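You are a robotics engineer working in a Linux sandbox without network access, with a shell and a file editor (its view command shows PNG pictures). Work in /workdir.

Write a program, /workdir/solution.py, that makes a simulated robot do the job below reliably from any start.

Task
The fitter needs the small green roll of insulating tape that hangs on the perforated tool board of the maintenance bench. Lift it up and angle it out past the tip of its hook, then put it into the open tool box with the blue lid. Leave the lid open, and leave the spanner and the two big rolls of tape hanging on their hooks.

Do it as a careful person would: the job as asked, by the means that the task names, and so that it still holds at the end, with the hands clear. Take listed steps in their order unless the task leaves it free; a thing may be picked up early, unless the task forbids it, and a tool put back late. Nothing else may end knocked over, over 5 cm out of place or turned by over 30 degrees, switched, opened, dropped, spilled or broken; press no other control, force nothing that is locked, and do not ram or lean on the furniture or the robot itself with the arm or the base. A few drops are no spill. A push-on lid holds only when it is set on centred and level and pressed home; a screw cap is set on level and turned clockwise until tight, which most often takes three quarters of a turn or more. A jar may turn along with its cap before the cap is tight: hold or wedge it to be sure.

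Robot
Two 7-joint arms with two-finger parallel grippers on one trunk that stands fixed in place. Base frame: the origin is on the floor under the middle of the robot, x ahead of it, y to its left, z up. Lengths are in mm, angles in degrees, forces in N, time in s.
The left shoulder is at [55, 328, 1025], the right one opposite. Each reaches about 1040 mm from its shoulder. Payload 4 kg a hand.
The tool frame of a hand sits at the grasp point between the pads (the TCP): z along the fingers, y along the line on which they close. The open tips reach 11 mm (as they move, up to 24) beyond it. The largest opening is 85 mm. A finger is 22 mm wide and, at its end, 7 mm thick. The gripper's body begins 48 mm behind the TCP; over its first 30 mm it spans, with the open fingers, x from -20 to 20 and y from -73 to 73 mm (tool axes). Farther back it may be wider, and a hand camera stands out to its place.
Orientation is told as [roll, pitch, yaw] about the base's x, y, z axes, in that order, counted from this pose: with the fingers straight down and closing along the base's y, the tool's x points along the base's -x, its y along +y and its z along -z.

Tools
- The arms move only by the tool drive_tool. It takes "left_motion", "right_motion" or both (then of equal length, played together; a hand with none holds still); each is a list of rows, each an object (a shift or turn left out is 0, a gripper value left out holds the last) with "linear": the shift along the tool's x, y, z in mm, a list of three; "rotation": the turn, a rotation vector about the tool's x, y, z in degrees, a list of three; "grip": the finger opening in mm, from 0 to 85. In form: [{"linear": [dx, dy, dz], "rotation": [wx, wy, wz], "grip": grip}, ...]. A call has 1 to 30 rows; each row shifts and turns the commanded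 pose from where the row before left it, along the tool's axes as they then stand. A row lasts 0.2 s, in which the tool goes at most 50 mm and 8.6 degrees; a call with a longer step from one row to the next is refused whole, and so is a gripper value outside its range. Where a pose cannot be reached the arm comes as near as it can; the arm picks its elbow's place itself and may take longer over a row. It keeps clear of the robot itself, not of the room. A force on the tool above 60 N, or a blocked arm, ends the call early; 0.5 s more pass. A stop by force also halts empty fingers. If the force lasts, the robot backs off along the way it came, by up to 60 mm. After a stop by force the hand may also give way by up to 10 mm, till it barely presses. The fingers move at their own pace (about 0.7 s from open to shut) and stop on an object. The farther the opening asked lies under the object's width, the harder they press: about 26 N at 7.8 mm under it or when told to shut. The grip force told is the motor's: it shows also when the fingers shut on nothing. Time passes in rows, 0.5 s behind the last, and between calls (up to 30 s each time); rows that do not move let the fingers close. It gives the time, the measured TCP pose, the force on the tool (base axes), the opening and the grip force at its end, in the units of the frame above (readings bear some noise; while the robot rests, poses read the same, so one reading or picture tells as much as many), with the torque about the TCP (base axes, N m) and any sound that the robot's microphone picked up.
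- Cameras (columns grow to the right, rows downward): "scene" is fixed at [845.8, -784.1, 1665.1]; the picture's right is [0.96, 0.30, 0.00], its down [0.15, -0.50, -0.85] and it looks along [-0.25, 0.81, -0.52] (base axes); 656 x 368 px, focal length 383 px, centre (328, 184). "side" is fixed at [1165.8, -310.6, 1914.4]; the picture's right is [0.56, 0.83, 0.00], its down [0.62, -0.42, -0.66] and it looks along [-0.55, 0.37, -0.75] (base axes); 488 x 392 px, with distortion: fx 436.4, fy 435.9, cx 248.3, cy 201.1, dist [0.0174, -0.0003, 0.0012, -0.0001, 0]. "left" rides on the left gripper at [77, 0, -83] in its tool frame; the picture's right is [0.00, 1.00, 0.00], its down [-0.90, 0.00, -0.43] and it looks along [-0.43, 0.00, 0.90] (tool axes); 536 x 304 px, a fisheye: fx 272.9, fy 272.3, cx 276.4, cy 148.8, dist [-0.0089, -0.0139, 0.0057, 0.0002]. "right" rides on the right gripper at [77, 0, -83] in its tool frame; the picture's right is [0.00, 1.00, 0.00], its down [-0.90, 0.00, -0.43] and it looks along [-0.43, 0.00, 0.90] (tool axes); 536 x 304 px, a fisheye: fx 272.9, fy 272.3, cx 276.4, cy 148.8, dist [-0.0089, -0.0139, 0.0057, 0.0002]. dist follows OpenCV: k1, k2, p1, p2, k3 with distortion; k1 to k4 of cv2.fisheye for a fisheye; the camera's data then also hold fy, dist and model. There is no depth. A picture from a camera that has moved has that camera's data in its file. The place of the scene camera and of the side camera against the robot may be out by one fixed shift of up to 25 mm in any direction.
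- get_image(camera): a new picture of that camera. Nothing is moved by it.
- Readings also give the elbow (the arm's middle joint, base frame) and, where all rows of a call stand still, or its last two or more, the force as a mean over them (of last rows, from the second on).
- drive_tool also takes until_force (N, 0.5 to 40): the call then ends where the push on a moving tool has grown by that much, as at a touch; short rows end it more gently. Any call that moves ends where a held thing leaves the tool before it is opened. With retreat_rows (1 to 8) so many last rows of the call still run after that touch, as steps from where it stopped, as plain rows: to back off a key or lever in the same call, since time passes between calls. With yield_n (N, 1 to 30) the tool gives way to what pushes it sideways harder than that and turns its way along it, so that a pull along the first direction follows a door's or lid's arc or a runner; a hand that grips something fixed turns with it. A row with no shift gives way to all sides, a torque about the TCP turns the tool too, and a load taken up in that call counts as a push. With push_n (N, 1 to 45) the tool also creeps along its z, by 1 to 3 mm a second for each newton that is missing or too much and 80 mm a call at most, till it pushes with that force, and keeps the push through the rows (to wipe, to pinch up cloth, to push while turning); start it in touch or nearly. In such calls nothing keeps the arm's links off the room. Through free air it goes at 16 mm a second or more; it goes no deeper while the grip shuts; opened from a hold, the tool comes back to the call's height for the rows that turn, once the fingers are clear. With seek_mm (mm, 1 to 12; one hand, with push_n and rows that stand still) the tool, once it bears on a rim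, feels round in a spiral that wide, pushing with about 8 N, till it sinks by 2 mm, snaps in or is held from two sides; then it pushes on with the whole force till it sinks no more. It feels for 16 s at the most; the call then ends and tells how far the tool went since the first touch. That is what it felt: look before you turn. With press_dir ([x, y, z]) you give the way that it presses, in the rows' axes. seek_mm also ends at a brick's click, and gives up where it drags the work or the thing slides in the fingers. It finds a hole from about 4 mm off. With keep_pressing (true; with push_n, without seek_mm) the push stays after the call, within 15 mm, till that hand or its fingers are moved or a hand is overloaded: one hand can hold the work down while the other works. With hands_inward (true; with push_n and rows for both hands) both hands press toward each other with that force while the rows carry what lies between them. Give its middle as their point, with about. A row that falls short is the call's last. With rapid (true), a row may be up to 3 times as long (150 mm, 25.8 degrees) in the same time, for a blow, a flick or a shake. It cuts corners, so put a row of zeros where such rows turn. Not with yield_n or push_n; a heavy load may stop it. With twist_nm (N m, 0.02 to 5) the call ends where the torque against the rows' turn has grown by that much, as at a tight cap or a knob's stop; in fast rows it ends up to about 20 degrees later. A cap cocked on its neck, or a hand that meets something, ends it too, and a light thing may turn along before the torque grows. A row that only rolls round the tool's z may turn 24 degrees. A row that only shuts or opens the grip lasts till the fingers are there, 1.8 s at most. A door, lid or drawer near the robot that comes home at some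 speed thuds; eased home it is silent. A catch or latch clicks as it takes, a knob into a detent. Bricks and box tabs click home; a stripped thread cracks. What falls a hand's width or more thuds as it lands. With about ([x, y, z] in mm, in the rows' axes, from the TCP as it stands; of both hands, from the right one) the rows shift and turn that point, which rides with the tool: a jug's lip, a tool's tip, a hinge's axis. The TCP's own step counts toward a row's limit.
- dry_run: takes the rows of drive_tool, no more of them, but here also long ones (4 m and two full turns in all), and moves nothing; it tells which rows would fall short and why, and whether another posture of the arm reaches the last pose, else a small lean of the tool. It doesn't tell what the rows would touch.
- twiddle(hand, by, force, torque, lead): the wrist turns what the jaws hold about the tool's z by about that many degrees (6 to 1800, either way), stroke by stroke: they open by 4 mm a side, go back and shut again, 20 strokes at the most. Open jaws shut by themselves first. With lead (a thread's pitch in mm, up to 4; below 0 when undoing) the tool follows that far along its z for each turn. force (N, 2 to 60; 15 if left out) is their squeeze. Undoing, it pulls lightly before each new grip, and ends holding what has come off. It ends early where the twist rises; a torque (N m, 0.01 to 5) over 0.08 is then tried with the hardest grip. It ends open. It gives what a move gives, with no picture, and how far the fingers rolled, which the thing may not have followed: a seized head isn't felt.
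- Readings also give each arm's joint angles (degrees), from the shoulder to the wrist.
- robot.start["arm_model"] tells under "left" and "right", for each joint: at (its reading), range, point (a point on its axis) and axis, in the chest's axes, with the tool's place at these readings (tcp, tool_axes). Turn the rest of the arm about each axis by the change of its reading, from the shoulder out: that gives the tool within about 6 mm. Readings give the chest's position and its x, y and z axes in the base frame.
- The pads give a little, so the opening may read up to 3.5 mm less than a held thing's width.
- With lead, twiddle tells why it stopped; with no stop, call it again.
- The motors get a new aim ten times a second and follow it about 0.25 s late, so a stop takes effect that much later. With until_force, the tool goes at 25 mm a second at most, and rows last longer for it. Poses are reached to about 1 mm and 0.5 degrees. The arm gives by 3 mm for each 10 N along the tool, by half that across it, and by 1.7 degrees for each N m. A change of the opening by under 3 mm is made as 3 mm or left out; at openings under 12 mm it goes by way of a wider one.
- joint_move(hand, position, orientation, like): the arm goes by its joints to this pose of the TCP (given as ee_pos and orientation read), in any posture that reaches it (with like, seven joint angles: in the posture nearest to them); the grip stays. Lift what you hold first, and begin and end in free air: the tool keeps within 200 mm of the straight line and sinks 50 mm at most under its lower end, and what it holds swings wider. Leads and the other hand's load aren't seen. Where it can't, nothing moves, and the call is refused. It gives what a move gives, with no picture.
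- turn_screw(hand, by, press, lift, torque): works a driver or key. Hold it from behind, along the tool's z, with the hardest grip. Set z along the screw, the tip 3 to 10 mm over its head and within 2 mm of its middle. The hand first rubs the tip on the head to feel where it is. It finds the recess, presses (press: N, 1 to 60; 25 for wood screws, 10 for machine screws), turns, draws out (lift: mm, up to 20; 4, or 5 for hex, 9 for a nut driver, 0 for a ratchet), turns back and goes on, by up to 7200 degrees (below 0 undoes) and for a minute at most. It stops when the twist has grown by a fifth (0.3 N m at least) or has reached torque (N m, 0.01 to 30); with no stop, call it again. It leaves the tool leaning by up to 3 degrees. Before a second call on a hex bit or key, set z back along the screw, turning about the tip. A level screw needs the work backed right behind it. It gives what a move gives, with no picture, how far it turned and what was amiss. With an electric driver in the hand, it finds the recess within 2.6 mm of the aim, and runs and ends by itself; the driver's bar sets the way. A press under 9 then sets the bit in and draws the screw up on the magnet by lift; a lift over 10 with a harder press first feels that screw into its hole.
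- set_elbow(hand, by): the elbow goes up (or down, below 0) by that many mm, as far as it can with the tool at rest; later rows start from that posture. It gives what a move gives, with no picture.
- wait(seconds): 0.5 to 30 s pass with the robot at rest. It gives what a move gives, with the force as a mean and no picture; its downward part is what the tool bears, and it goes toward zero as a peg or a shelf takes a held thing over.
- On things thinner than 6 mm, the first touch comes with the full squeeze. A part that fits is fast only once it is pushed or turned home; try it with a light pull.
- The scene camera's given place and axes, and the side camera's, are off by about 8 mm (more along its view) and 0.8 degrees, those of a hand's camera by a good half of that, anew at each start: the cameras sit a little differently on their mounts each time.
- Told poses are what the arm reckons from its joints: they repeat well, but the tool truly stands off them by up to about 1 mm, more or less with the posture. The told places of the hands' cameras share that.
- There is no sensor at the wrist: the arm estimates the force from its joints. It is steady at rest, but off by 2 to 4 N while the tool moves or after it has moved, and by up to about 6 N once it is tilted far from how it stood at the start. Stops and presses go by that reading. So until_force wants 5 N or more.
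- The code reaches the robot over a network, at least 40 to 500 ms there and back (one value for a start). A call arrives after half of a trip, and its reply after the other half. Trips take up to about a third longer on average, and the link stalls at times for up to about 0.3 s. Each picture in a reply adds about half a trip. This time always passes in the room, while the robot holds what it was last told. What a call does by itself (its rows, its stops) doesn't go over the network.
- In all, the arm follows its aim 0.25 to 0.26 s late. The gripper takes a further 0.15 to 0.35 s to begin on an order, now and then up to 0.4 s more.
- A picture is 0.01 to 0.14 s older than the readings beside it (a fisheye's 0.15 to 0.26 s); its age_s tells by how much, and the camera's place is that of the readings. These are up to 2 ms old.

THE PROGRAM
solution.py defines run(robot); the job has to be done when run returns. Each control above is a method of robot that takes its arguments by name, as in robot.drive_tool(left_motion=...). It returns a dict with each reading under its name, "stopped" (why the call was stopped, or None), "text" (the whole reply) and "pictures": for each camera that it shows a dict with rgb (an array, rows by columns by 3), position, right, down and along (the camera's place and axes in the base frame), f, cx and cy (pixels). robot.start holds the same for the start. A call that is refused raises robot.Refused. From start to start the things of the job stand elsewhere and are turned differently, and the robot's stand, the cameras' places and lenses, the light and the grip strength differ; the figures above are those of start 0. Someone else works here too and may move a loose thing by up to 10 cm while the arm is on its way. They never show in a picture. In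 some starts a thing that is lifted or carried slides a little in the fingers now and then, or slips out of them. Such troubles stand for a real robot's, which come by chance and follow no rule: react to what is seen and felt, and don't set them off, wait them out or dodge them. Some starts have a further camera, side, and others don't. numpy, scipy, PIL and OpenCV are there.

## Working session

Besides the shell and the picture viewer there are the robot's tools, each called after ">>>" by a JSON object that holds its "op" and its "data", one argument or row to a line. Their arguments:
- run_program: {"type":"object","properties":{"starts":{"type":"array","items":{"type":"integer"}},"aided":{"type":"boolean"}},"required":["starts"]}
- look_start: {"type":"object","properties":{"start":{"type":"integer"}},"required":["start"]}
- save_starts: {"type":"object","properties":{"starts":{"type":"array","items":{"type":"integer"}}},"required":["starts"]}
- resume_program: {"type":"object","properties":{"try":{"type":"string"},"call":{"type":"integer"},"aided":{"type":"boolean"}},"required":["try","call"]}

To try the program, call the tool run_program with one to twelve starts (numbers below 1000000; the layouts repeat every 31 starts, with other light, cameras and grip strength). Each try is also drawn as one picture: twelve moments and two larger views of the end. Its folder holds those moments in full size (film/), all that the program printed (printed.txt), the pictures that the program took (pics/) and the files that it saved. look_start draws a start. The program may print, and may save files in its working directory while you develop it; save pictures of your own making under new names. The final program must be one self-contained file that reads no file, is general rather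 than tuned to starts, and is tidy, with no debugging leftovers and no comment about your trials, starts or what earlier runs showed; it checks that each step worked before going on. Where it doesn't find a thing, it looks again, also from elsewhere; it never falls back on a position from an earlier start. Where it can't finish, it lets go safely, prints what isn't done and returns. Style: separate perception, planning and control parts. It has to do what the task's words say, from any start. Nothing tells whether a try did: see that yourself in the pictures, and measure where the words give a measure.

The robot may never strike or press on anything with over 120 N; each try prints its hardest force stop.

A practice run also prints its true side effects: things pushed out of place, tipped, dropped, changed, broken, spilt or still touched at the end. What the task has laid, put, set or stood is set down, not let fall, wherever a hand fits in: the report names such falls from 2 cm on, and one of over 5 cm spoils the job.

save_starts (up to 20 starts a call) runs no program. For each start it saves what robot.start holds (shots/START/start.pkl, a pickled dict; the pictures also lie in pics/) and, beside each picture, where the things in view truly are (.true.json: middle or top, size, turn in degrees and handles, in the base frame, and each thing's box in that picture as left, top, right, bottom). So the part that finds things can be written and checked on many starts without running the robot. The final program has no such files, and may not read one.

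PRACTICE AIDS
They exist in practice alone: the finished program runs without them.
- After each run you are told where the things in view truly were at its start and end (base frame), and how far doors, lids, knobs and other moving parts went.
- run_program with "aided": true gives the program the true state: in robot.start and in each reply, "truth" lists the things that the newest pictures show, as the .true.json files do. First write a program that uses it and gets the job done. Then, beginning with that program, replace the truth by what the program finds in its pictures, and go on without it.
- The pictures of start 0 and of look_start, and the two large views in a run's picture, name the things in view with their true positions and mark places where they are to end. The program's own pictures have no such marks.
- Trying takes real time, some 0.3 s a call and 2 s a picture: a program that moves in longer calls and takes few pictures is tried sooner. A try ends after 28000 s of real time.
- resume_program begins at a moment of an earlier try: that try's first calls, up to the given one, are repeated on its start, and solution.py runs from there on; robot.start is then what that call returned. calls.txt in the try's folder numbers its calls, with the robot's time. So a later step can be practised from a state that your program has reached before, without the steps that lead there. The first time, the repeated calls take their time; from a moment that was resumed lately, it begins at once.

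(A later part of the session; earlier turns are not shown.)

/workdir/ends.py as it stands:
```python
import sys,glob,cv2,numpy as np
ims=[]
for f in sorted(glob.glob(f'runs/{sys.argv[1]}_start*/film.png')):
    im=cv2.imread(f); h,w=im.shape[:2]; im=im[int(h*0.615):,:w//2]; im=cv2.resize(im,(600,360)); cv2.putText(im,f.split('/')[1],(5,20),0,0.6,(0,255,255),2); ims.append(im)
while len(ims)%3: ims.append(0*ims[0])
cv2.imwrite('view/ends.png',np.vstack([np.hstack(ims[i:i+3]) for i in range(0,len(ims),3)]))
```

View /workdir/view/ends.png

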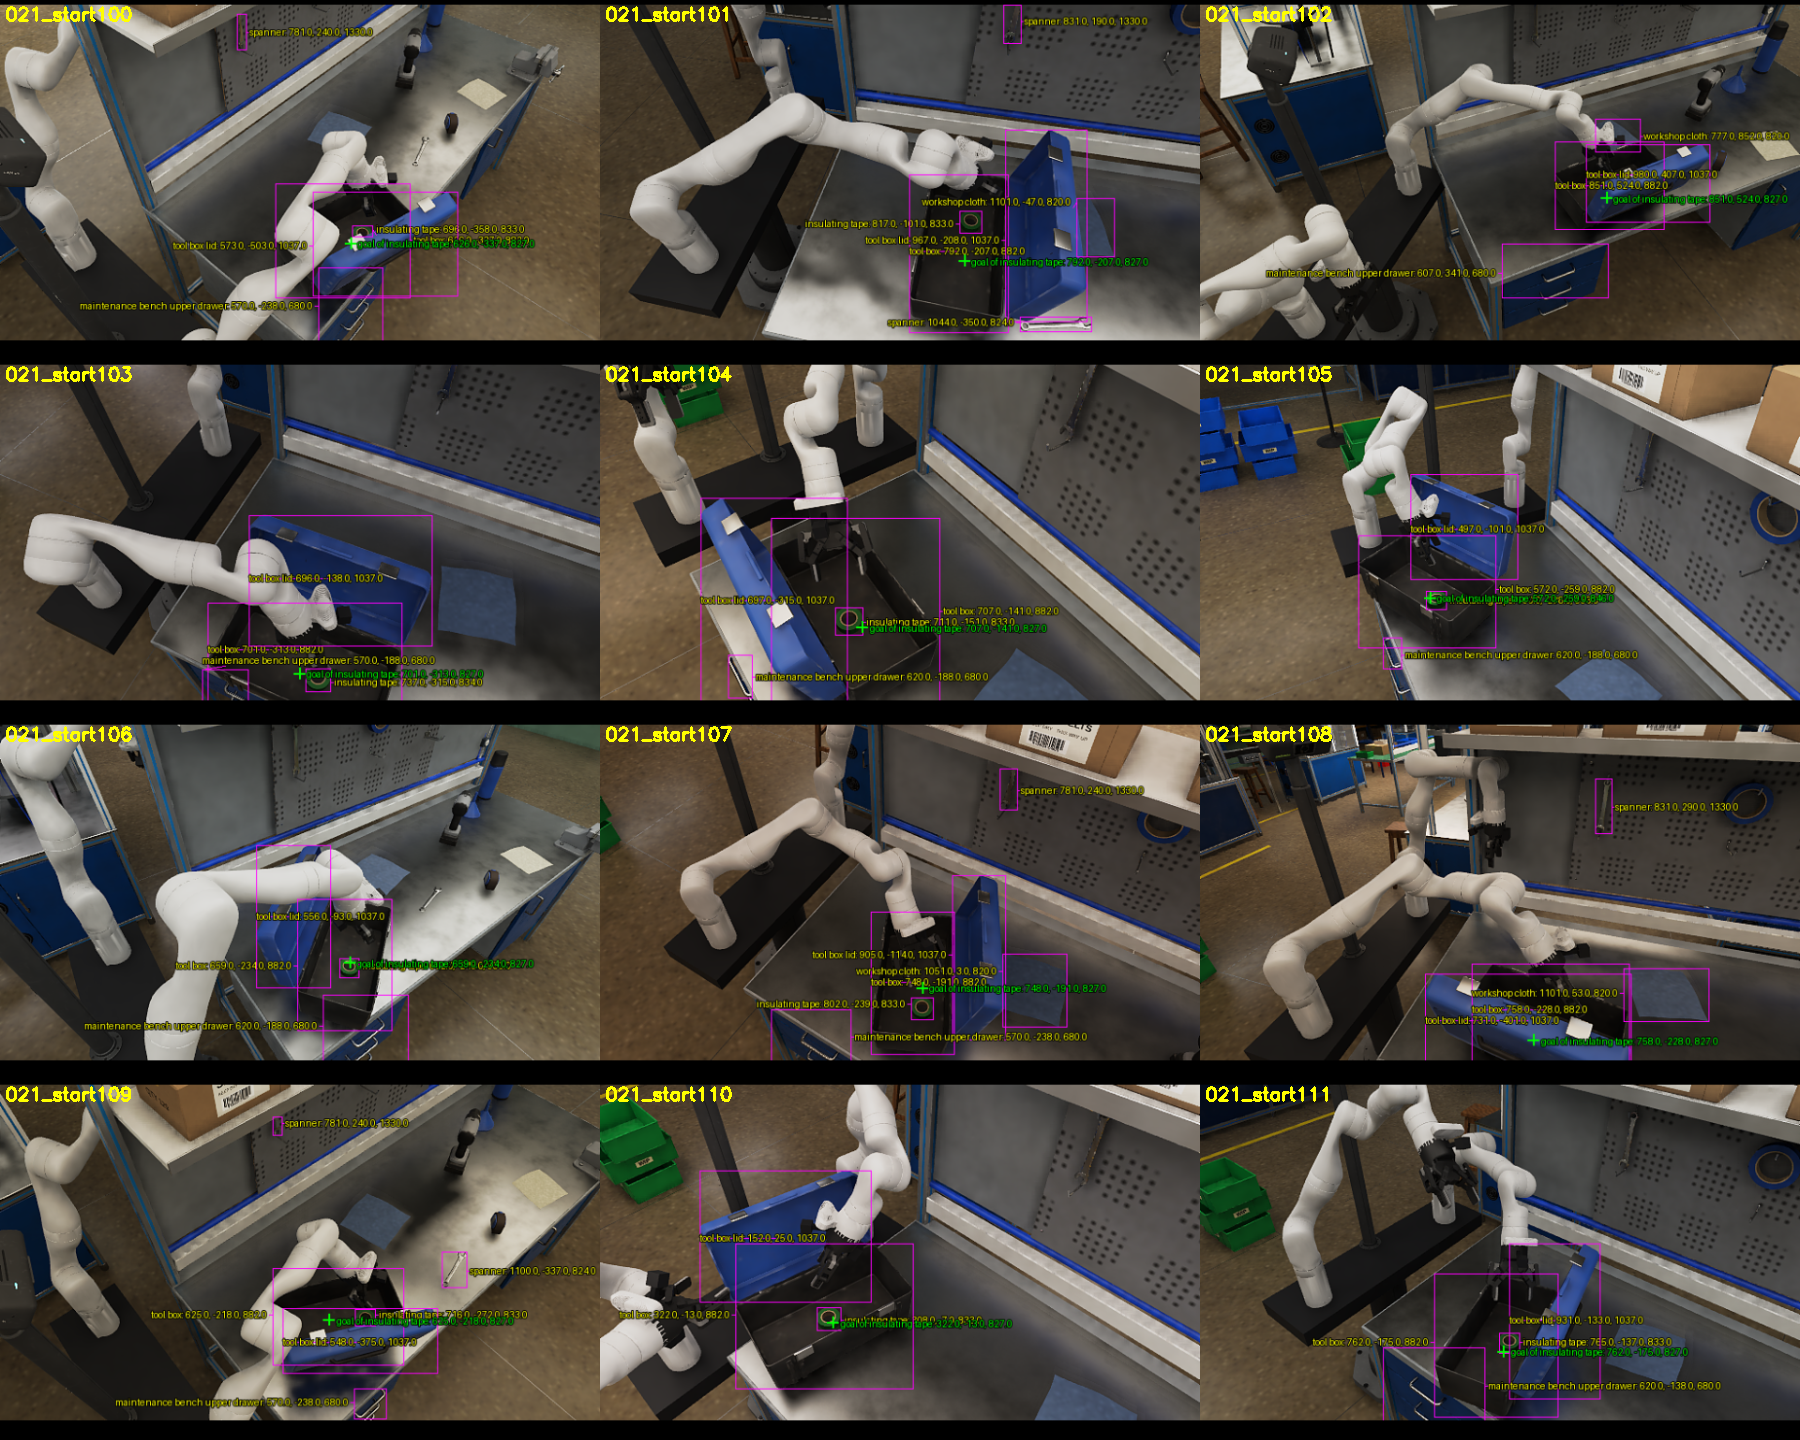

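>>> {"op": "run_program", "data": {
  "starts": [112,113,114,115,116,117,118,119,120,121,122,123]
}}

```text
start 112: the program ran to its end; ended at 95 s after 54 calls; force stops 0; side effects: none; picture: runs/022_start112/film.png
truly, at the start (base frame, mm): insulating tape middle [832.0, 320.0, 1220.0], turned 170.0 degrees; tool box middle [807.0, -145.0, 881.0], turned -101.0 degrees; spanner middle [831.0, 340.0, 1330.0], turned -104.0 degrees
truly, at the end (base frame, mm): insulating tape middle [835.0, -76.0, 833.0], turned 123.0 degrees; tool box middle [807.0, -145.0, 882.0], turned -101.0 degrees; tool box lid middle [978.0, -179.0, 1037.0], turned to 105.0 degrees (shut 0.0, open 105.0); workshop cloth middle [1101.0, 103.0, 820.0], its own corners [[1025.0, -19.0, 821.0], [1218.0, 23.0, 821.0], [1176.0, 218.0, 821.0], [983.0, 176.0, 821.0]], 100% lying open; maintenance bench upper drawer middle [620.0, -138.0, 680.0], slid to 0.0 (shut 0.0, open 416.0); spanner middle [831.0, 340.0, 1330.0], turned -104.0 degrees; spanner middle [1150.0, -255.0, 824.0], turned 15.0 degrees
truly, parts that move: tool box lid turns from 0 (shut) to 105 (open) degrees: 105 at the start, 105 to 105 on the way, 105 at the end; maintenance bench upper drawer slides from 0 (shut) to 416 (open) mm: 0 at the start, 0 to 0 on the way, 0 at the end; maintenance bench second drawer slides from 0 (shut) to 416 (open) mm: -0 at the start, -0 to -0 on the way, -0 at the end
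Done: the roll lies in the tool box.

start 113: the program ran to its end; ended at 116 s after 66 calls; force stops 0; side effects: none; picture: runs/022_start113/film.png
truly, at the start (base frame, mm): insulating tape middle [782.0, 320.0, 1220.0], turned 170.0 degrees; tool box middle [732.0, -259.0, 881.0], turned 3.0 degrees; tool box lid middle [723.0, -85.0, 1037.0], turned to 105.0 degrees (shut 0.0, open 105.0)
truly, at the end (base frame, mm): insulating tape middle [730.0, -234.0, 833.0], turned 153.0 degrees; tool box middle [732.0, -259.0, 882.0], turned 3.0 degrees; tool box lid middle [723.0, -85.0, 1037.0], turned to 105.0 degrees (shut 0.0, open 105.0); maintenance bench upper drawer middle [570.0, -138.0, 680.0], slid to 0.0 (shut 0.0, open 416.0); spanner middle [1100.0, -160.0, 824.0], turned 15.0 degrees
truly, parts that move: tool box lid turns from 0 (shut) to 105 (open) degrees: 105 at the start, 105 to 105 on the way, 105 at the end; maintenance bench upper drawer slides from 0 (shut) to 416 (open) mm: 0 at the start, 0 to 0 on the way, 0 at the end; maintenance bench second drawer slides from 0 (shut) to 416 (open) mm: -0 at the start, -0 to -0 on the way, -0 at the end
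Done: the roll lies in the tool box.

start 114: the program ran to its end; ended at 103 s after 50 calls; force stops 0; side effects: none; picture: runs/022_start114/film.png
truly, at the start (base frame, mm): insulating tape middle [782.0, 270.0, 1220.0], turned 170.0 degrees; tool box middle [678.0, -130.0, 881.0], turned 86.0 degrees; tool box lid middle [504.0, -118.0, 1037.0], turned to 105.0 degrees (shut 0.0, open 105.0); spanner middle [781.0, 290.0, 1330.0], turned -104.0 degrees
truly, at the end (base frame, mm): insulating tape middle [691.0, -131.0, 833.0], turned 173.0 degrees; tool box middle [678.0, -130.0, 882.0], turned 86.0 degrees; tool box lid middle [504.0, -118.0, 1037.0], turned to 105.0 degrees (shut 0.0, open 105.0); spanner middle [781.0, 290.0, 1330.0], turned -104.0 degrees; maintenance bench upper drawer middle [570.0, -188.0, 680.0], slid to 0.0 (shut 0.0, open 416.0); spanner middle [1006.0, -250.0, 824.0], turned 15.0 degrees
truly, parts that move: tool box lid turns from 0 (shut) to 105 (open) degrees: 105 at the start, 105 to 105 on the way, 105 at the end; maintenance bench upper drawer slides from 0 (shut) to 416 (open) mm: 0 at the start, 0 to 0 on the way, 0 at the end
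Done: the roll lies in the tool box.

start 115: the program ran to its end; ended at 86 s after 51 calls; force stops 0; side effects: none; picture: runs/022_start115/film.png
truly, at the start (base frame, mm): insulating tape middle [832.0, 170.0, 1220.0], turned 170.0 degrees; tool box middle [841.0, -267.0, 881.0], turned -92.0 degrees
truly, at the end (base frame, mm): insulating tape middle [871.0, -126.0, 833.0], turned 156.0 degrees; tool box middle [841.0, -267.0, 882.0], turned -92.0 degrees; tool box lid middle [1016.0, -274.0, 1037.0], turned to 105.0 degrees (shut 0.0, open 105.0); workshop cloth middle [1101.0, -47.0, 820.0], its own corners [[1025.0, -169.0, 821.0], [1218.0, -127.0, 821.0], [1176.0, 68.0, 821.0], [983.0, 26.0, 821.0]], 100% lying open; spanner middle [831.0, 190.0, 1330.0], turned -104.0 degrees; maintenance bench upper drawer middle [620.0, -288.0, 680.0], slid to 0.0 (shut 0.0, open 416.0)
truly, parts that move: tool box lid turns from 0 (shut) to 105 (open) degrees: 105 at the start, 105 to 105 on the way, 105 at the end; maintenance bench upper drawer slides from 0 (shut) to 416 (open) mm: 0 at the start, 0 to 0 on the way, 0 at the end; maintenance bench second drawer slides from 0 (shut) to 416 (open) mm: -0 at the start, -0 to -0 on the way, -0 at the end
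Done: the roll lies in the tool box.

start 116: the program ran to its end; ended at 99 s after 61 calls; force stops 0; side effects: none; picture: runs/022_start116/film.png
truly, at the start (base frame, mm): insulating tape middle [832.0, 320.0, 1220.0], turned 170.0 degrees; tool box middle [638.0, -213.0, 881.0], turned -141.0 degrees; tool box lid middle [747.0, -349.0, 1037.0], turned to 105.0 degrees (shut 0.0, open 105.0); spanner middle [831.0, 340.0, 1330.0], turned -104.0 degrees
truly, at the end (base frame, mm): insulating tape middle [734.0, -161.0, 833.0], turned 87.0 degrees; tool box middle [638.0, -213.0, 882.0], turned -141.0 degrees; tool box lid middle [747.0, -349.0, 1037.0], turned to 105.0 degrees (shut 0.0, open 105.0); maintenance bench upper drawer middle [620.0, -138.0, 680.0], slid to 0.0 (shut 0.0, open 416.0); spanner middle [831.0, 340.0, 1330.0], turned -104.0 degrees
truly, parts that move: tool box lid turns from 0 (shut) to 105 (open) degrees: 105 at the start, 105 to 105 on the way, 105 at the end; maintenance bench upper drawer slides from 0 (shut) to 416 (open) mm: 0 at the start, 0 to 0 on the way, 0 at the end; maintenance bench second drawer slides from 0 (shut) to 416 (open) mm: -0 at the start, -0 to -0 on the way, -0 at the end
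Done: the roll lies in the tool box.

start 117: the program ran to its end; ended at 120 s after 78 calls; force stops 0; side effects: none; picture: runs/022_start117/film.png
truly, at the start (base frame, mm): insulating tape middle [782.0, 320.0, 1220.0], turned 170.0 degrees; tool box middle [710.0, -155.0, 881.0], turned -1.0 degrees
truly, at the end (base frame, mm): insulating tape middle [714.0, -163.0, 833.0], turned 74.0 degrees; tool box middle [710.0, -155.0, 882.0], turned -1.0 degrees; tool box lid middle [712.0, 20.0, 1037.0], turned to 105.0 degrees (shut 0.0, open 105.0); maintenance bench upper drawer middle [570.0, -138.0, 680.0], slid to 0.0 (shut 0.0, open 416.0); spanner middle [1050.0, -200.0, 824.0], turned 15.0 degrees
truly, parts that move: tool box lid turns from 0 (shut) to 105 (open) degrees: 105 at the start, 105 to 105 on the way, 105 at the end; maintenance bench upper drawer slides from 0 (shut) to 416 (open) mm: 0 at the start, 0 to 0 on the way, 0 at the end; maintenance bench second drawer slides from 0 (shut) to 416 (open) mm: -0 at the start, -0 to -0 on the way, -0 at the end
Done: the roll lies in the tool box.

start 118: the program ran to its end; ended at 105 s after 66 calls; force stops 0; side effects: none; picture: runs/022_start118/film.png
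truly, at the start (base frame, mm): insulating tape middle [832.0, 170.0, 1220.0], turned 170.0 degrees; tool box middle [605.0, -259.0, 881.0], turned 174.0 degrees; tool box lid middle [588.0, -433.0, 1037.0], turned to 105.0 degrees (shut 0.0, open 105.0)
truly, at the end (base frame, mm): insulating tape middle [678.0, -259.0, 833.0], turned 110.0 degrees; tool box middle [605.0, -259.0, 882.0], turned 174.0 degrees; tool box lid middle [588.0, -433.0, 1037.0], turned to 105.0 degrees (shut 0.0, open 105.0); maintenance bench upper drawer middle [620.0, -288.0, 680.0], slid to 0.0 (shut 0.0, open 416.0); spanner middle [1063.0, -350.0, 824.0], turned 15.0 degrees
truly, parts that move: tool box lid turns from 0 (shut) to 105 (open) degrees: 105 at the start, 105 to 105 on the way, 105 at the end; maintenance bench upper drawer slides from 0 (shut) to 416 (open) mm: 0 at the start, 0 to 0 on the way, 0 at the end; maintenance bench second drawer slides from 0 (shut) to 416 (open) mm: -0 at the start, -0 to -0 on the way, -0 at the end; maintenance bench third drawer slides from 0 (shut) to 416 (open) mm: 0 at the start, 0 to 0 on the way, 0 at the end
Done: the roll lies in the tool box.

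start 119: the program ran to its end; ended at 93 s after 54 calls; force stops 0; side effects: none; picture: runs/022_start119/film.png
truly, at the start (base frame, mm): insulating tape middle [832.0, 270.0, 1220.0], turned 170.0 degrees; tool box middle [877.0, -240.0, 881.0], turned -165.0 degrees; spanner middle [831.0, 290.0, 1330.0], turned -104.0 degrees
truly, at the end (base frame, mm): insulating tape middle [848.0, -261.0, 833.0], turned 69.0 degrees; tool box middle [877.0, -240.0, 882.0], turned -165.0 degrees; tool box lid middle [922.0, -409.0, 1037.0], turned to 105.0 degrees (shut 0.0, open 105.0); spanner middle [831.0, 290.0, 1330.0], turned -104.0 degrees; maintenance bench upper drawer middle [620.0, -188.0, 680.0], slid to 0.0 (shut 0.0, open 416.0)
truly, parts that move: tool box lid turns from 0 (shut) to 105 (open) degrees: 105 at the start, 105 to 105 on the way, 105 at the end; maintenance bench upper drawer slides from 0 (shut) to 416 (open) mm: 0 at the start, 0 to 0 on the way, 0 at the end; maintenance bench second drawer slides from 0 (shut) to 416 (open) mm: -0 at the start, -0 to -0 on the way, -0 at the end
Done: the roll lies in the tool box.

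start 120: the program ran to its end; ended at 127 s after 66 calls; force stops 0; side effects: none; picture: runs/022_start120/film.png
truly, at the start (base frame, mm): insulating tape middle [782.0, 220.0, 1220.0], turned 170.0 degrees; tool box middle [714.0, -170.0, 881.0], turned -178.0 degrees; tool box lid middle [719.0, -345.0, 1037.0], turned to 105.0 degrees (shut 0.0, open 105.0); spanner middle [781.0, 240.0, 1330.0], turned -104.0 degrees
truly, at the end (base frame, mm): insulating tape middle [789.0, -162.0, 833.0], turned 135.0 degrees; tool box middle [714.0, -170.0, 882.0], turned -178.0 degrees; tool box lid middle [719.0, -345.0, 1037.0], turned to 105.0 degrees (shut 0.0, open 105.0); spanner middle [1046.0, -300.0, 824.0], turned 15.0 degrees; workshop cloth middle [1051.0, 3.0, 820.0], its own corners [[975.0, -119.0, 821.0], [1168.0, -77.0, 821.0], [1126.0, 118.0, 821.0], [933.0, 76.0, 821.0]], 100% lying open; spanner middle [781.0, 240.0, 1330.0], turned -104.0 degrees
truly, parts that move: tool box lid turns from 0 (shut) to 105 (open) degrees: 105 at the start, 105 to 105 on the way, 105 at the end
Done: the roll lies in the tool box.

start 121: the program ran to its end; ended at 111 s after 65 calls; force stops 0; side effects: none; picture: runs/022_start121/film.png
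truly, at the start (base frame, mm): insulating tape middle [732.0, 370.0, 1220.0], turned 170.0 degrees; tool box middle [630.0, -143.0, 881.0], turned -42.0 degrees; spanner middle [731.0, 390.0, 1330.0], turned -104.0 degrees
truly, at the end (base frame, mm): insulating tape middle [592.0, -73.0, 833.0], turned 111.0 degrees; tool box middle [630.0, -143.0, 882.0], turned -42.0 degrees; tool box lid middle [747.0, -13.0, 1037.0], turned to 105.0 degrees (shut 0.0, open 105.0); maintenance bench upper drawer middle [520.0, -88.0, 680.0], slid to 0.0 (shut 0.0, open 416.0)
truly, parts that move: tool box lid turns from 0 (shut) to 105 (open) degrees: 105 at the start, 105 to 105 on the way, 105 at the end; maintenance bench upper drawer slides from 0 (shut) to 416 (open) mm: 0 at the start, 0 to 0 on the way, 0 at the end; maintenance bench second drawer slides from 0 (shut) to 416 (open) mm: -0 at the start, -0 to -0 on the way, -0 at the end; maintenance bench third drawer slides from 0 (shut) to 416 (open) mm: 0 at the start, 0 to 0 on the way, 0 at the end
Done: the roll lies in the tool box.

start 122: the program ran to its end; ended at 109 s after 59 calls; force stops 0; side effects: none; picture: runs/022_start122/film.png
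truly, at the start (base frame, mm): insulating tape middle [832.0, 170.0, 1220.0], turned 170.0 degrees; tool box middle [701.0, -144.0, 881.0], turned 121.0 degrees; tool box lid middle [551.0, -233.0, 1037.0], turned to 105.0 degrees (shut 0.0, open 105.0)
truly, at the end (base frame, mm): insulating tape middle [698.0, -140.0, 833.0], turned 51.0 degrees; tool box middle [701.0, -144.0, 882.0], turned 121.0 degrees; tool box lid middle [551.0, -233.0, 1037.0], turned to 105.0 degrees (shut 0.0, open 105.0)
truly, parts that move: tool box lid turns from 0 (shut) to 105 (open) degrees: 105 at the start, 105 to 105 on the way, 105 at the end
Done: the roll lies in the tool box.

start 123: the program ran to its end; ended at 84 s after 48 calls; force stops 0; side effects: none; picture: runs/022_start123/film.png
truly, at the start (base frame, mm): insulating tape middle [782.0, 220.0, 1220.0], turned 170.0 degrees; tool box middle [823.0, -311.0, 881.0], turned -164.0 degrees; spanner middle [781.0, 240.0, 1330.0], turned -104.0 degrees
truly, at the end (base frame, mm): insulating tape middle [826.0, -310.0, 833.0], turned 92.0 degrees; tool box middle [823.0, -311.0, 882.0], turned -164.0 degrees; tool box lid middle [871.0, -479.0, 1037.0], turned to 105.0 degrees (shut 0.0, open 105.0); spanner middle [1188.0, -300.0, 824.0], turned 15.0 degrees; maintenance bench upper drawer middle [570.0, -238.0, 680.0], slid to 0.0 (shut 0.0, open 416.0); spanner middle [781.0, 240.0, 1330.0], turned -104.0 degrees; workshop cloth middle [1051.0, 3.0, 820.0], its own corners [[975.0, -119.0, 821.0], [1168.0, -77.0, 821.0], [1126.0, 118.0, 821.0], [933.0, 76.0, 821.0]], 100% lying open
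truly, parts that move: tool box lid turns from 0 (shut) to 105 (open) degrees: 105 at the start, 105 to 105 on the way, 105 at the end; maintenance bench upper drawer slides from 0 (shut) to 416 (open) mm: 0 at the start, 0 to 0 on the way, 0 at the end
Done: the roll lies in the tool box.
```

>>> {"op": "run_program", "data": {
  "starts": [124,125,126,127,128,129,130,3100,4031,5212,7777,90210]
}}

```text
start 124: the program ran to its end; ended at 118 s after 70 calls; force stops 0; side effects: none; picture: runs/023_start124/film.png
truly, at the start (base frame, mm): insulating tape middle [932.0, 270.0, 1220.0], turned 170.0 degrees; tool box middle [587.0, -128.0, 881.0], turned -80.0 degrees
truly, at the end (base frame, mm): insulating tape middle [607.0, -156.0, 833.0], turned -8.0 degrees; tool box middle [587.0, -128.0, 882.0], turned -80.0 degrees; tool box lid middle [759.0, -99.0, 1037.0], turned to 105.0 degrees (shut 0.0, open 105.0); maintenance bench upper drawer middle [720.0, -188.0, 680.0], slid to 0.0 (shut 0.0, open 416.0)
truly, parts that move: tool box lid turns from 0 (shut) to 105 (open) degrees: 105 at the start, 105 to 105 on the way, 105 at the end; maintenance bench upper drawer slides from 0 (shut) to 416 (open) mm: 0 at the start, 0 to 0 on the way, 0 at the end; maintenance bench second drawer slides from 0 (shut) to 416 (open) mm: -0 at the start, -0 to -0 on the way, -0 at the end
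Done: the roll lies in the tool box.

start 125: the program ran to its end; ended at 92 s after 51 calls; force stops 0; side effects: none; picture: runs/023_start125/film.png
truly, at the start (base frame, mm): insulating tape middle [832.0, 270.0, 1220.0], turned 170.0 degrees; tool box middle [592.0, -233.0, 881.0], turned -178.0 degrees; tool box lid middle [600.0, -407.0, 1037.0], turned to 105.0 degrees (shut 0.0, open 105.0); spanner middle [831.0, 290.0, 1330.0], turned -104.0 degrees
truly, at the end (base frame, mm): insulating tape middle [592.0, -242.0, 833.0], turned 72.0 degrees; tool box middle [592.0, -233.0, 882.0], turned -177.0 degrees; tool box lid middle [600.0, -407.0, 1037.0], turned to 105.0 degrees (shut 0.0, open 105.0); maintenance bench upper drawer middle [620.0, -188.0, 680.0], slid to 0.0 (shut 0.0, open 416.0)
truly, parts that move: tool box lid turns from 0 (shut) to 105 (open) degrees: 105 at the start, 105 to 105 on the way, 105 at the end; maintenance bench upper drawer slides from 0 (shut) to 416 (open) mm: 0 at the start, 0 to 0 on the way, 0 at the end; maintenance bench second drawer slides from 0 (shut) to 416 (open) mm: -0 at the start, -0 to -0 on the way, -0 at the end; maintenance bench third drawer slides from 0 (shut) to 416 (open) mm: 0 at the start, 0 to 0 on the way, 0 at the end
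Done: the roll lies in the tool box.

start 126: the program ran to its end; ended at 98 s after 50 calls; force stops 0; side effects: none; picture: runs/023_start126/film.png
truly, at the start (base frame, mm): insulating tape middle [782.0, 220.0, 1220.0], turned 170.0 degrees; tool box middle [699.0, -204.0, 881.0], turned -57.0 degrees; spanner middle [781.0, 240.0, 1330.0], turned -104.0 degrees
truly, at the end (base frame, mm): insulating tape middle [700.0, -156.0, 833.0], turned 99.0 degrees; tool box middle [699.0, -204.0, 882.0], turned -57.0 degrees; tool box lid middle [845.0, -108.0, 1037.0], turned to 105.0 degrees (shut 0.0, open 105.0); maintenance bench upper drawer middle [570.0, -238.0, 680.0], slid to 0.0 (shut 0.0, open 416.0); spanner middle [1038.0, -300.0, 824.0], turned 15.0 degrees; workshop cloth middle [1051.0, 3.0, 820.0], its own corners [[975.0, -119.0, 821.0], [1168.0, -77.0, 821.0], [1126.0, 118.0, 821.0], [933.0, 76.0, 821.0]], 100% lying open; spanner middle [781.0, 240.0, 1330.0], turned -104.0 degrees
truly, parts that move: tool box lid turns from 0 (shut) to 105 (open) degrees: 105 at the start, 105 to 105 on the way, 105 at the end; maintenance bench upper drawer slides from 0 (shut) to 416 (open) mm: 0 at the start, 0 to 0 on the way, 0 at the end; maintenance bench second drawer slides from 0 (shut) to 416 (open) mm: -0 at the start, -0 to -0 on the way, -0 at the end
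Done: the roll lies in the tool box.

start 127: the program ran to its end; ended at 104 s after 58 calls; force stops 0; side effects: none; picture: runs/023_start127/film.png
truly, at the start (base frame, mm): insulating tape middle [832.0, 320.0, 1220.0], turned 170.0 degrees; tool box middle [633.0, -164.0, 881.0], turned 118.0 degrees; tool box lid middle [479.0, -247.0, 1037.0], turned to 105.0 degrees (shut 0.0, open 105.0); spanner middle [831.0, 340.0, 1330.0], turned -104.0 degrees
truly, at the end (base frame, mm): insulating tape middle [623.0, -160.0, 833.0], turned 12.0 degrees; tool box middle [633.0, -164.0, 882.0], turned 118.0 degrees; tool box lid middle [479.0, -247.0, 1037.0], turned to 105.0 degrees (shut 0.0, open 105.0); maintenance bench upper drawer middle [620.0, -138.0, 680.0], slid to 0.0 (shut 0.0, open 416.0)
truly, parts that move: tool box lid turns from 0 (shut) to 105 (open) degrees: 105 at the start, 105 to 105 on the way, 105 at the end; maintenance bench upper drawer slides from 0 (shut) to 416 (open) mm: 0 at the start, 0 to 0 on the way, 0 at the end; maintenance bench second drawer slides from 0 (shut) to 416 (open) mm: -0 at the start, -0 to -0 on the way, -0 at the end; maintenance bench third drawer slides from 0 (shut) to 416 (open) mm: 0 at the start, 0 to 0 on the way, 0 at the end
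Done: the roll lies in the tool box.

start 128: the program ran to its end; ended at 177 s after 105 calls; force stops 0; side effects: none; picture: runs/023_start128/film.png
truly, at the start (base frame, mm): insulating tape middle [832.0, 320.0, 1220.0], turned 170.0 degrees; tool box middle [725.0, -26.0, 881.0], turned 65.0 degrees; tool box lid middle [567.0, 49.0, 1037.0], turned to 105.0 degrees (shut 0.0, open 105.0); spanner middle [831.0, 340.0, 1330.0], turned -104.0 degrees
truly, at the end (base frame, mm): insulating tape middle [706.0, -92.0, 833.0], turned -45.0 degrees; tool box middle [725.0, -26.0, 882.0], turned 65.0 degrees; tool box lid middle [567.0, 49.0, 1037.0], turned to 105.0 degrees (shut 0.0, open 105.0); sealed sensor carton middle [600.0, 255.0, 1615.0], turned 1.0 degrees; spanner middle [1076.0, -200.0, 824.0], turned 15.0 degrees
truly, parts that move: tool box lid turns from 0 (shut) to 105 (open) degrees: 105 at the start, 105 to 105 on the way, 105 at the end
Done: the roll lies in the tool box.

start 129: the program ran to its end; ended at 101 s after 64 calls; force stops 0; side effects: none; picture: runs/023_start129/film.png
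truly, at the start (base frame, mm): insulating tape middle [782.0, 270.0, 1220.0], turned 170.0 degrees; tool box middle [676.0, -158.0, 881.0], turned 115.0 degrees; tool box lid middle [518.0, -232.0, 1037.0], turned to 105.0 degrees (shut 0.0, open 105.0); spanner middle [781.0, 290.0, 1330.0], turned -104.0 degrees
truly, at the end (base frame, mm): insulating tape middle [670.0, -125.0, 833.0], turned 98.0 degrees; tool box middle [676.0, -158.0, 882.0], turned 115.0 degrees; tool box lid middle [518.0, -232.0, 1037.0], turned to 105.0 degrees (shut 0.0, open 105.0); maintenance bench upper drawer middle [570.0, -188.0, 680.0], slid to 0.0 (shut 0.0, open 416.0)
truly, parts that move: tool box lid turns from 0 (shut) to 105 (open) degrees: 105 at the start, 105 to 105 on the way, 105 at the end; maintenance bench upper drawer slides from 0 (shut) to 416 (open) mm: 0 at the start, 0 to 0 on the way, 0 at the end; maintenance bench second drawer slides from 0 (shut) to 416 (open) mm: -0 at the start, -0 to -0 on the way, -0 at the end
Done: the roll lies in the tool box.

start 130: the program ran to its end; ended at 100 s after 45 calls; force stops 0; side effects: none; picture: runs/023_start130/film.png
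truly, at the start (base frame, mm): insulating tape middle [782.0, 220.0, 1220.0], turned 170.0 degrees; tool box middle [651.0, -290.0, 881.0], turned -41.0 degrees; tool box lid middle [765.0, -158.0, 1037.0], turned to 105.0 degrees (shut 0.0, open 105.0); spanner middle [781.0, 240.0, 1330.0], turned -104.0 degrees
truly, at the end (base frame, mm): insulating tape middle [670.0, -317.0, 833.0], turned 36.0 degrees; tool box middle [651.0, -290.0, 882.0], turned -41.0 degrees; tool box lid middle [765.0, -158.0, 1037.0], turned to 105.0 degrees (shut 0.0, open 105.0); maintenance bench upper drawer middle [570.0, -238.0, 680.0], slid to 0.0 (shut 0.0, open 416.0); spanner middle [781.0, 240.0, 1330.0], turned -104.0 degrees
truly, parts that move: tool box lid turns from 0 (shut) to 105 (open) degrees: 105 at the start, 105 to 105 on the way, 105 at the end; maintenance bench upper drawer slides from 0 (shut) to 416 (open) mm: 0 at the start, 0 to 0 on the way, 0 at the end; maintenance bench second drawer slides from 0 (shut) to 416 (open) mm: -0 at the start, -0 to -0 on the way, -0 at the end
Done: the roll lies in the tool box.

start 3100: the program ran to its end; ended at 96 s after 56 calls; force stops 0; side effects: none; picture: runs/023_start3100/film.png
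truly, at the start (base frame, mm): insulating tape middle [932.0, 270.0, 1220.0], turned 170.0 degrees; tool box middle [587.0, -128.0, 881.0], turned -80.0 degrees
truly, at the end (base frame, mm): insulating tape middle [589.0, -79.0, 833.0], turned 61.0 degrees; tool box middle [587.0, -128.0, 882.0], turned -80.0 degrees; tool box lid middle [759.0, -99.0, 1037.0], turned to 105.0 degrees (shut 0.0, open 105.0); maintenance bench upper drawer middle [720.0, -188.0, 680.0], slid to 0.0 (shut 0.0, open 416.0)
truly, parts that move: tool box lid turns from 0 (shut) to 105 (open) degrees: 105 at the start, 105 to 105 on the way, 105 at the end; maintenance bench upper drawer slides from 0 (shut) to 416 (open) mm: 0 at the start, 0 to 0 on the way, 0 at the end; maintenance bench second drawer slides from 0 (shut) to 416 (open) mm: -0 at the start, -0 to -0 on the way, -0 at the end
Done: the roll lies in the tool box.

start 4031: the program ran to its end; ended at 89 s after 51 calls; force stops 0; side effects: none; picture: runs/023_start4031/film.png
truly, at the start (base frame, mm): insulating tape middle [832.0, 270.0, 1220.0], turned 170.0 degrees; tool box middle [592.0, -233.0, 881.0], turned -178.0 degrees; tool box lid middle [600.0, -407.0, 1037.0], turned to 105.0 degrees (shut 0.0, open 105.0); spanner middle [831.0, 290.0, 1330.0], turned -104.0 degrees
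truly, at the end (base frame, mm): insulating tape middle [594.0, -240.0, 833.0], turned 72.0 degrees; tool box middle [592.0, -233.0, 882.0], turned -177.0 degrees; tool box lid middle [600.0, -407.0, 1037.0], turned to 105.0 degrees (shut 0.0, open 105.0); maintenance bench upper drawer middle [620.0, -188.0, 680.0], slid to 0.0 (shut 0.0, open 416.0)
truly, parts that move: tool box lid turns from 0 (shut) to 105 (open) degrees: 105 at the start, 105 to 105 on the way, 105 at the end; maintenance bench upper drawer slides from 0 (shut) to 416 (open) mm: 0 at the start, 0 to 0 on the way, 0 at the end; maintenance bench second drawer slides from 0 (shut) to 416 (open) mm: -0 at the start, -0 to -0 on the way, -0 at the end; maintenance bench third drawer slides from 0 (shut) to 416 (open) mm: 0 at the start, 0 to 0 on the way, 0 at the end
Done: the roll lies in the tool box.

start 5212: the program ran to its end; ended at 211 s after 116 calls; force stops 0; side effects: none; picture: runs/023_start5212/film.png
truly, at the start (base frame, mm): insulating tape middle [832.0, 320.0, 1220.0], turned 170.0 degrees; tool box middle [725.0, -26.0, 881.0], turned 65.0 degrees; tool box lid middle [567.0, 49.0, 1037.0], turned to 105.0 degrees (shut 0.0, open 105.0); spanner middle [831.0, 340.0, 1330.0], turned -104.0 degrees
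truly, at the end (base frame, mm): insulating tape middle [728.0, -60.0, 833.0], turned 90.0 degrees; tool box middle [725.0, -26.0, 882.0], turned 65.0 degrees; tool box lid middle [567.0, 49.0, 1037.0], turned to 105.0 degrees (shut 0.0, open 105.0); sealed sensor carton middle [600.0, 255.0, 1615.0], turned 1.0 degrees; spanner middle [831.0, 340.0, 1330.0], turned -104.0 degrees; spanner middle [1076.0, -200.0, 824.0], turned 15.0 degrees
truly, parts that move: tool box lid turns from 0 (shut) to 105 (open) degrees: 105 at the start, 105 to 105 on the way, 105 at the end
Done: the roll lies in the tool box.

start 7777: the program ran to its end; ended at 103 s after 55 calls; force stops 0; side effects: none; picture: runs/023_start7777/film.png
truly, at the start (base frame, mm): insulating tape middle [782.0, 220.0, 1220.0], turned 170.0 degrees; tool box middle [714.0, -170.0, 881.0], turned -178.0 degrees; tool box lid middle [719.0, -345.0, 1037.0], turned to 105.0 degrees (shut 0.0, open 105.0); spanner middle [781.0, 240.0, 1330.0], turned -104.0 degrees
truly, at the end (base frame, mm): insulating tape middle [714.0, -180.0, 833.0], turned 75.0 degrees; tool box middle [714.0, -170.0, 882.0], turned -178.0 degrees; tool box lid middle [719.0, -345.0, 1037.0], turned to 105.0 degrees (shut 0.0, open 105.0); spanner middle [1046.0, -300.0, 824.0], turned 15.0 degrees; workshop cloth middle [1051.0, 3.0, 820.0], its own corners [[975.0, -119.0, 821.0], [1168.0, -77.0, 821.0], [1126.0, 118.0, 821.0], [933.0, 76.0, 821.0]], 100% lying open; spanner middle [781.0, 240.0, 1330.0], turned -104.0 degrees
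truly, parts that move: tool box lid turns from 0 (shut) to 105 (open) degrees: 105 at the start, 105 to 105 on the way, 105 at the end
Done: the roll lies in the tool box.

start 90210: the program ran to its end; ended at 109 s after 60 calls; force stops 0; side effects: none; picture: runs/023_start90210/film.png
truly, at the start (base frame, mm): insulating tape middle [932.0, 270.0, 1220.0], turned 170.0 degrees; tool box middle [587.0, -128.0, 881.0], turned -80.0 degrees
truly, at the end (base frame, mm): insulating tape middle [620.0, -260.0, 833.0], turned 47.0 degrees; tool box middle [587.0, -128.0, 882.0], turned -80.0 degrees; tool box lid middle [759.0, -99.0, 1037.0], turned to 105.0 degrees (shut 0.0, open 105.0); maintenance bench upper drawer middle [720.0, -188.0, 680.0], slid to 0.0 (shut 0.0, open 416.0)
truly, parts that move: tool box lid turns from 0 (shut) to 105 (open) degrees: 105 at the start, 105 to 105 on the way, 105 at the end; maintenance bench upper drawer slides from 0 (shut) to 416 (open) mm: 0 at the start, 0 to 0 on the way, 0 at the end; maintenance bench second drawer slides from 0 (shut) to 416 (open) mm: -0 at the start, -0 to -0 on the way, -0 at the end
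Done: the roll lies in the tool box.
```

```bash
cd /workdir && cmp solution.py old/solution_021.py && echo same && python3 -m py_compile solution.py && wc -l solution.py && python3 ends.py 022 && cp view/ends.png view/ends_022.png && python3 ends.py 023 && cp view/ends.png view/ends_023.png; ls -la view/ends*
```

```text
same
1613 solution.py
-rw-r--r-- 1 agent agent 3230274 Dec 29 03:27 view/ends.png
-rw-r--r-- 1 agent agent 3240156 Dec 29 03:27 view/ends_022.png
-rw-r--r-- 1 agent agent 3230274 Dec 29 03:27 view/ends_023.png
```

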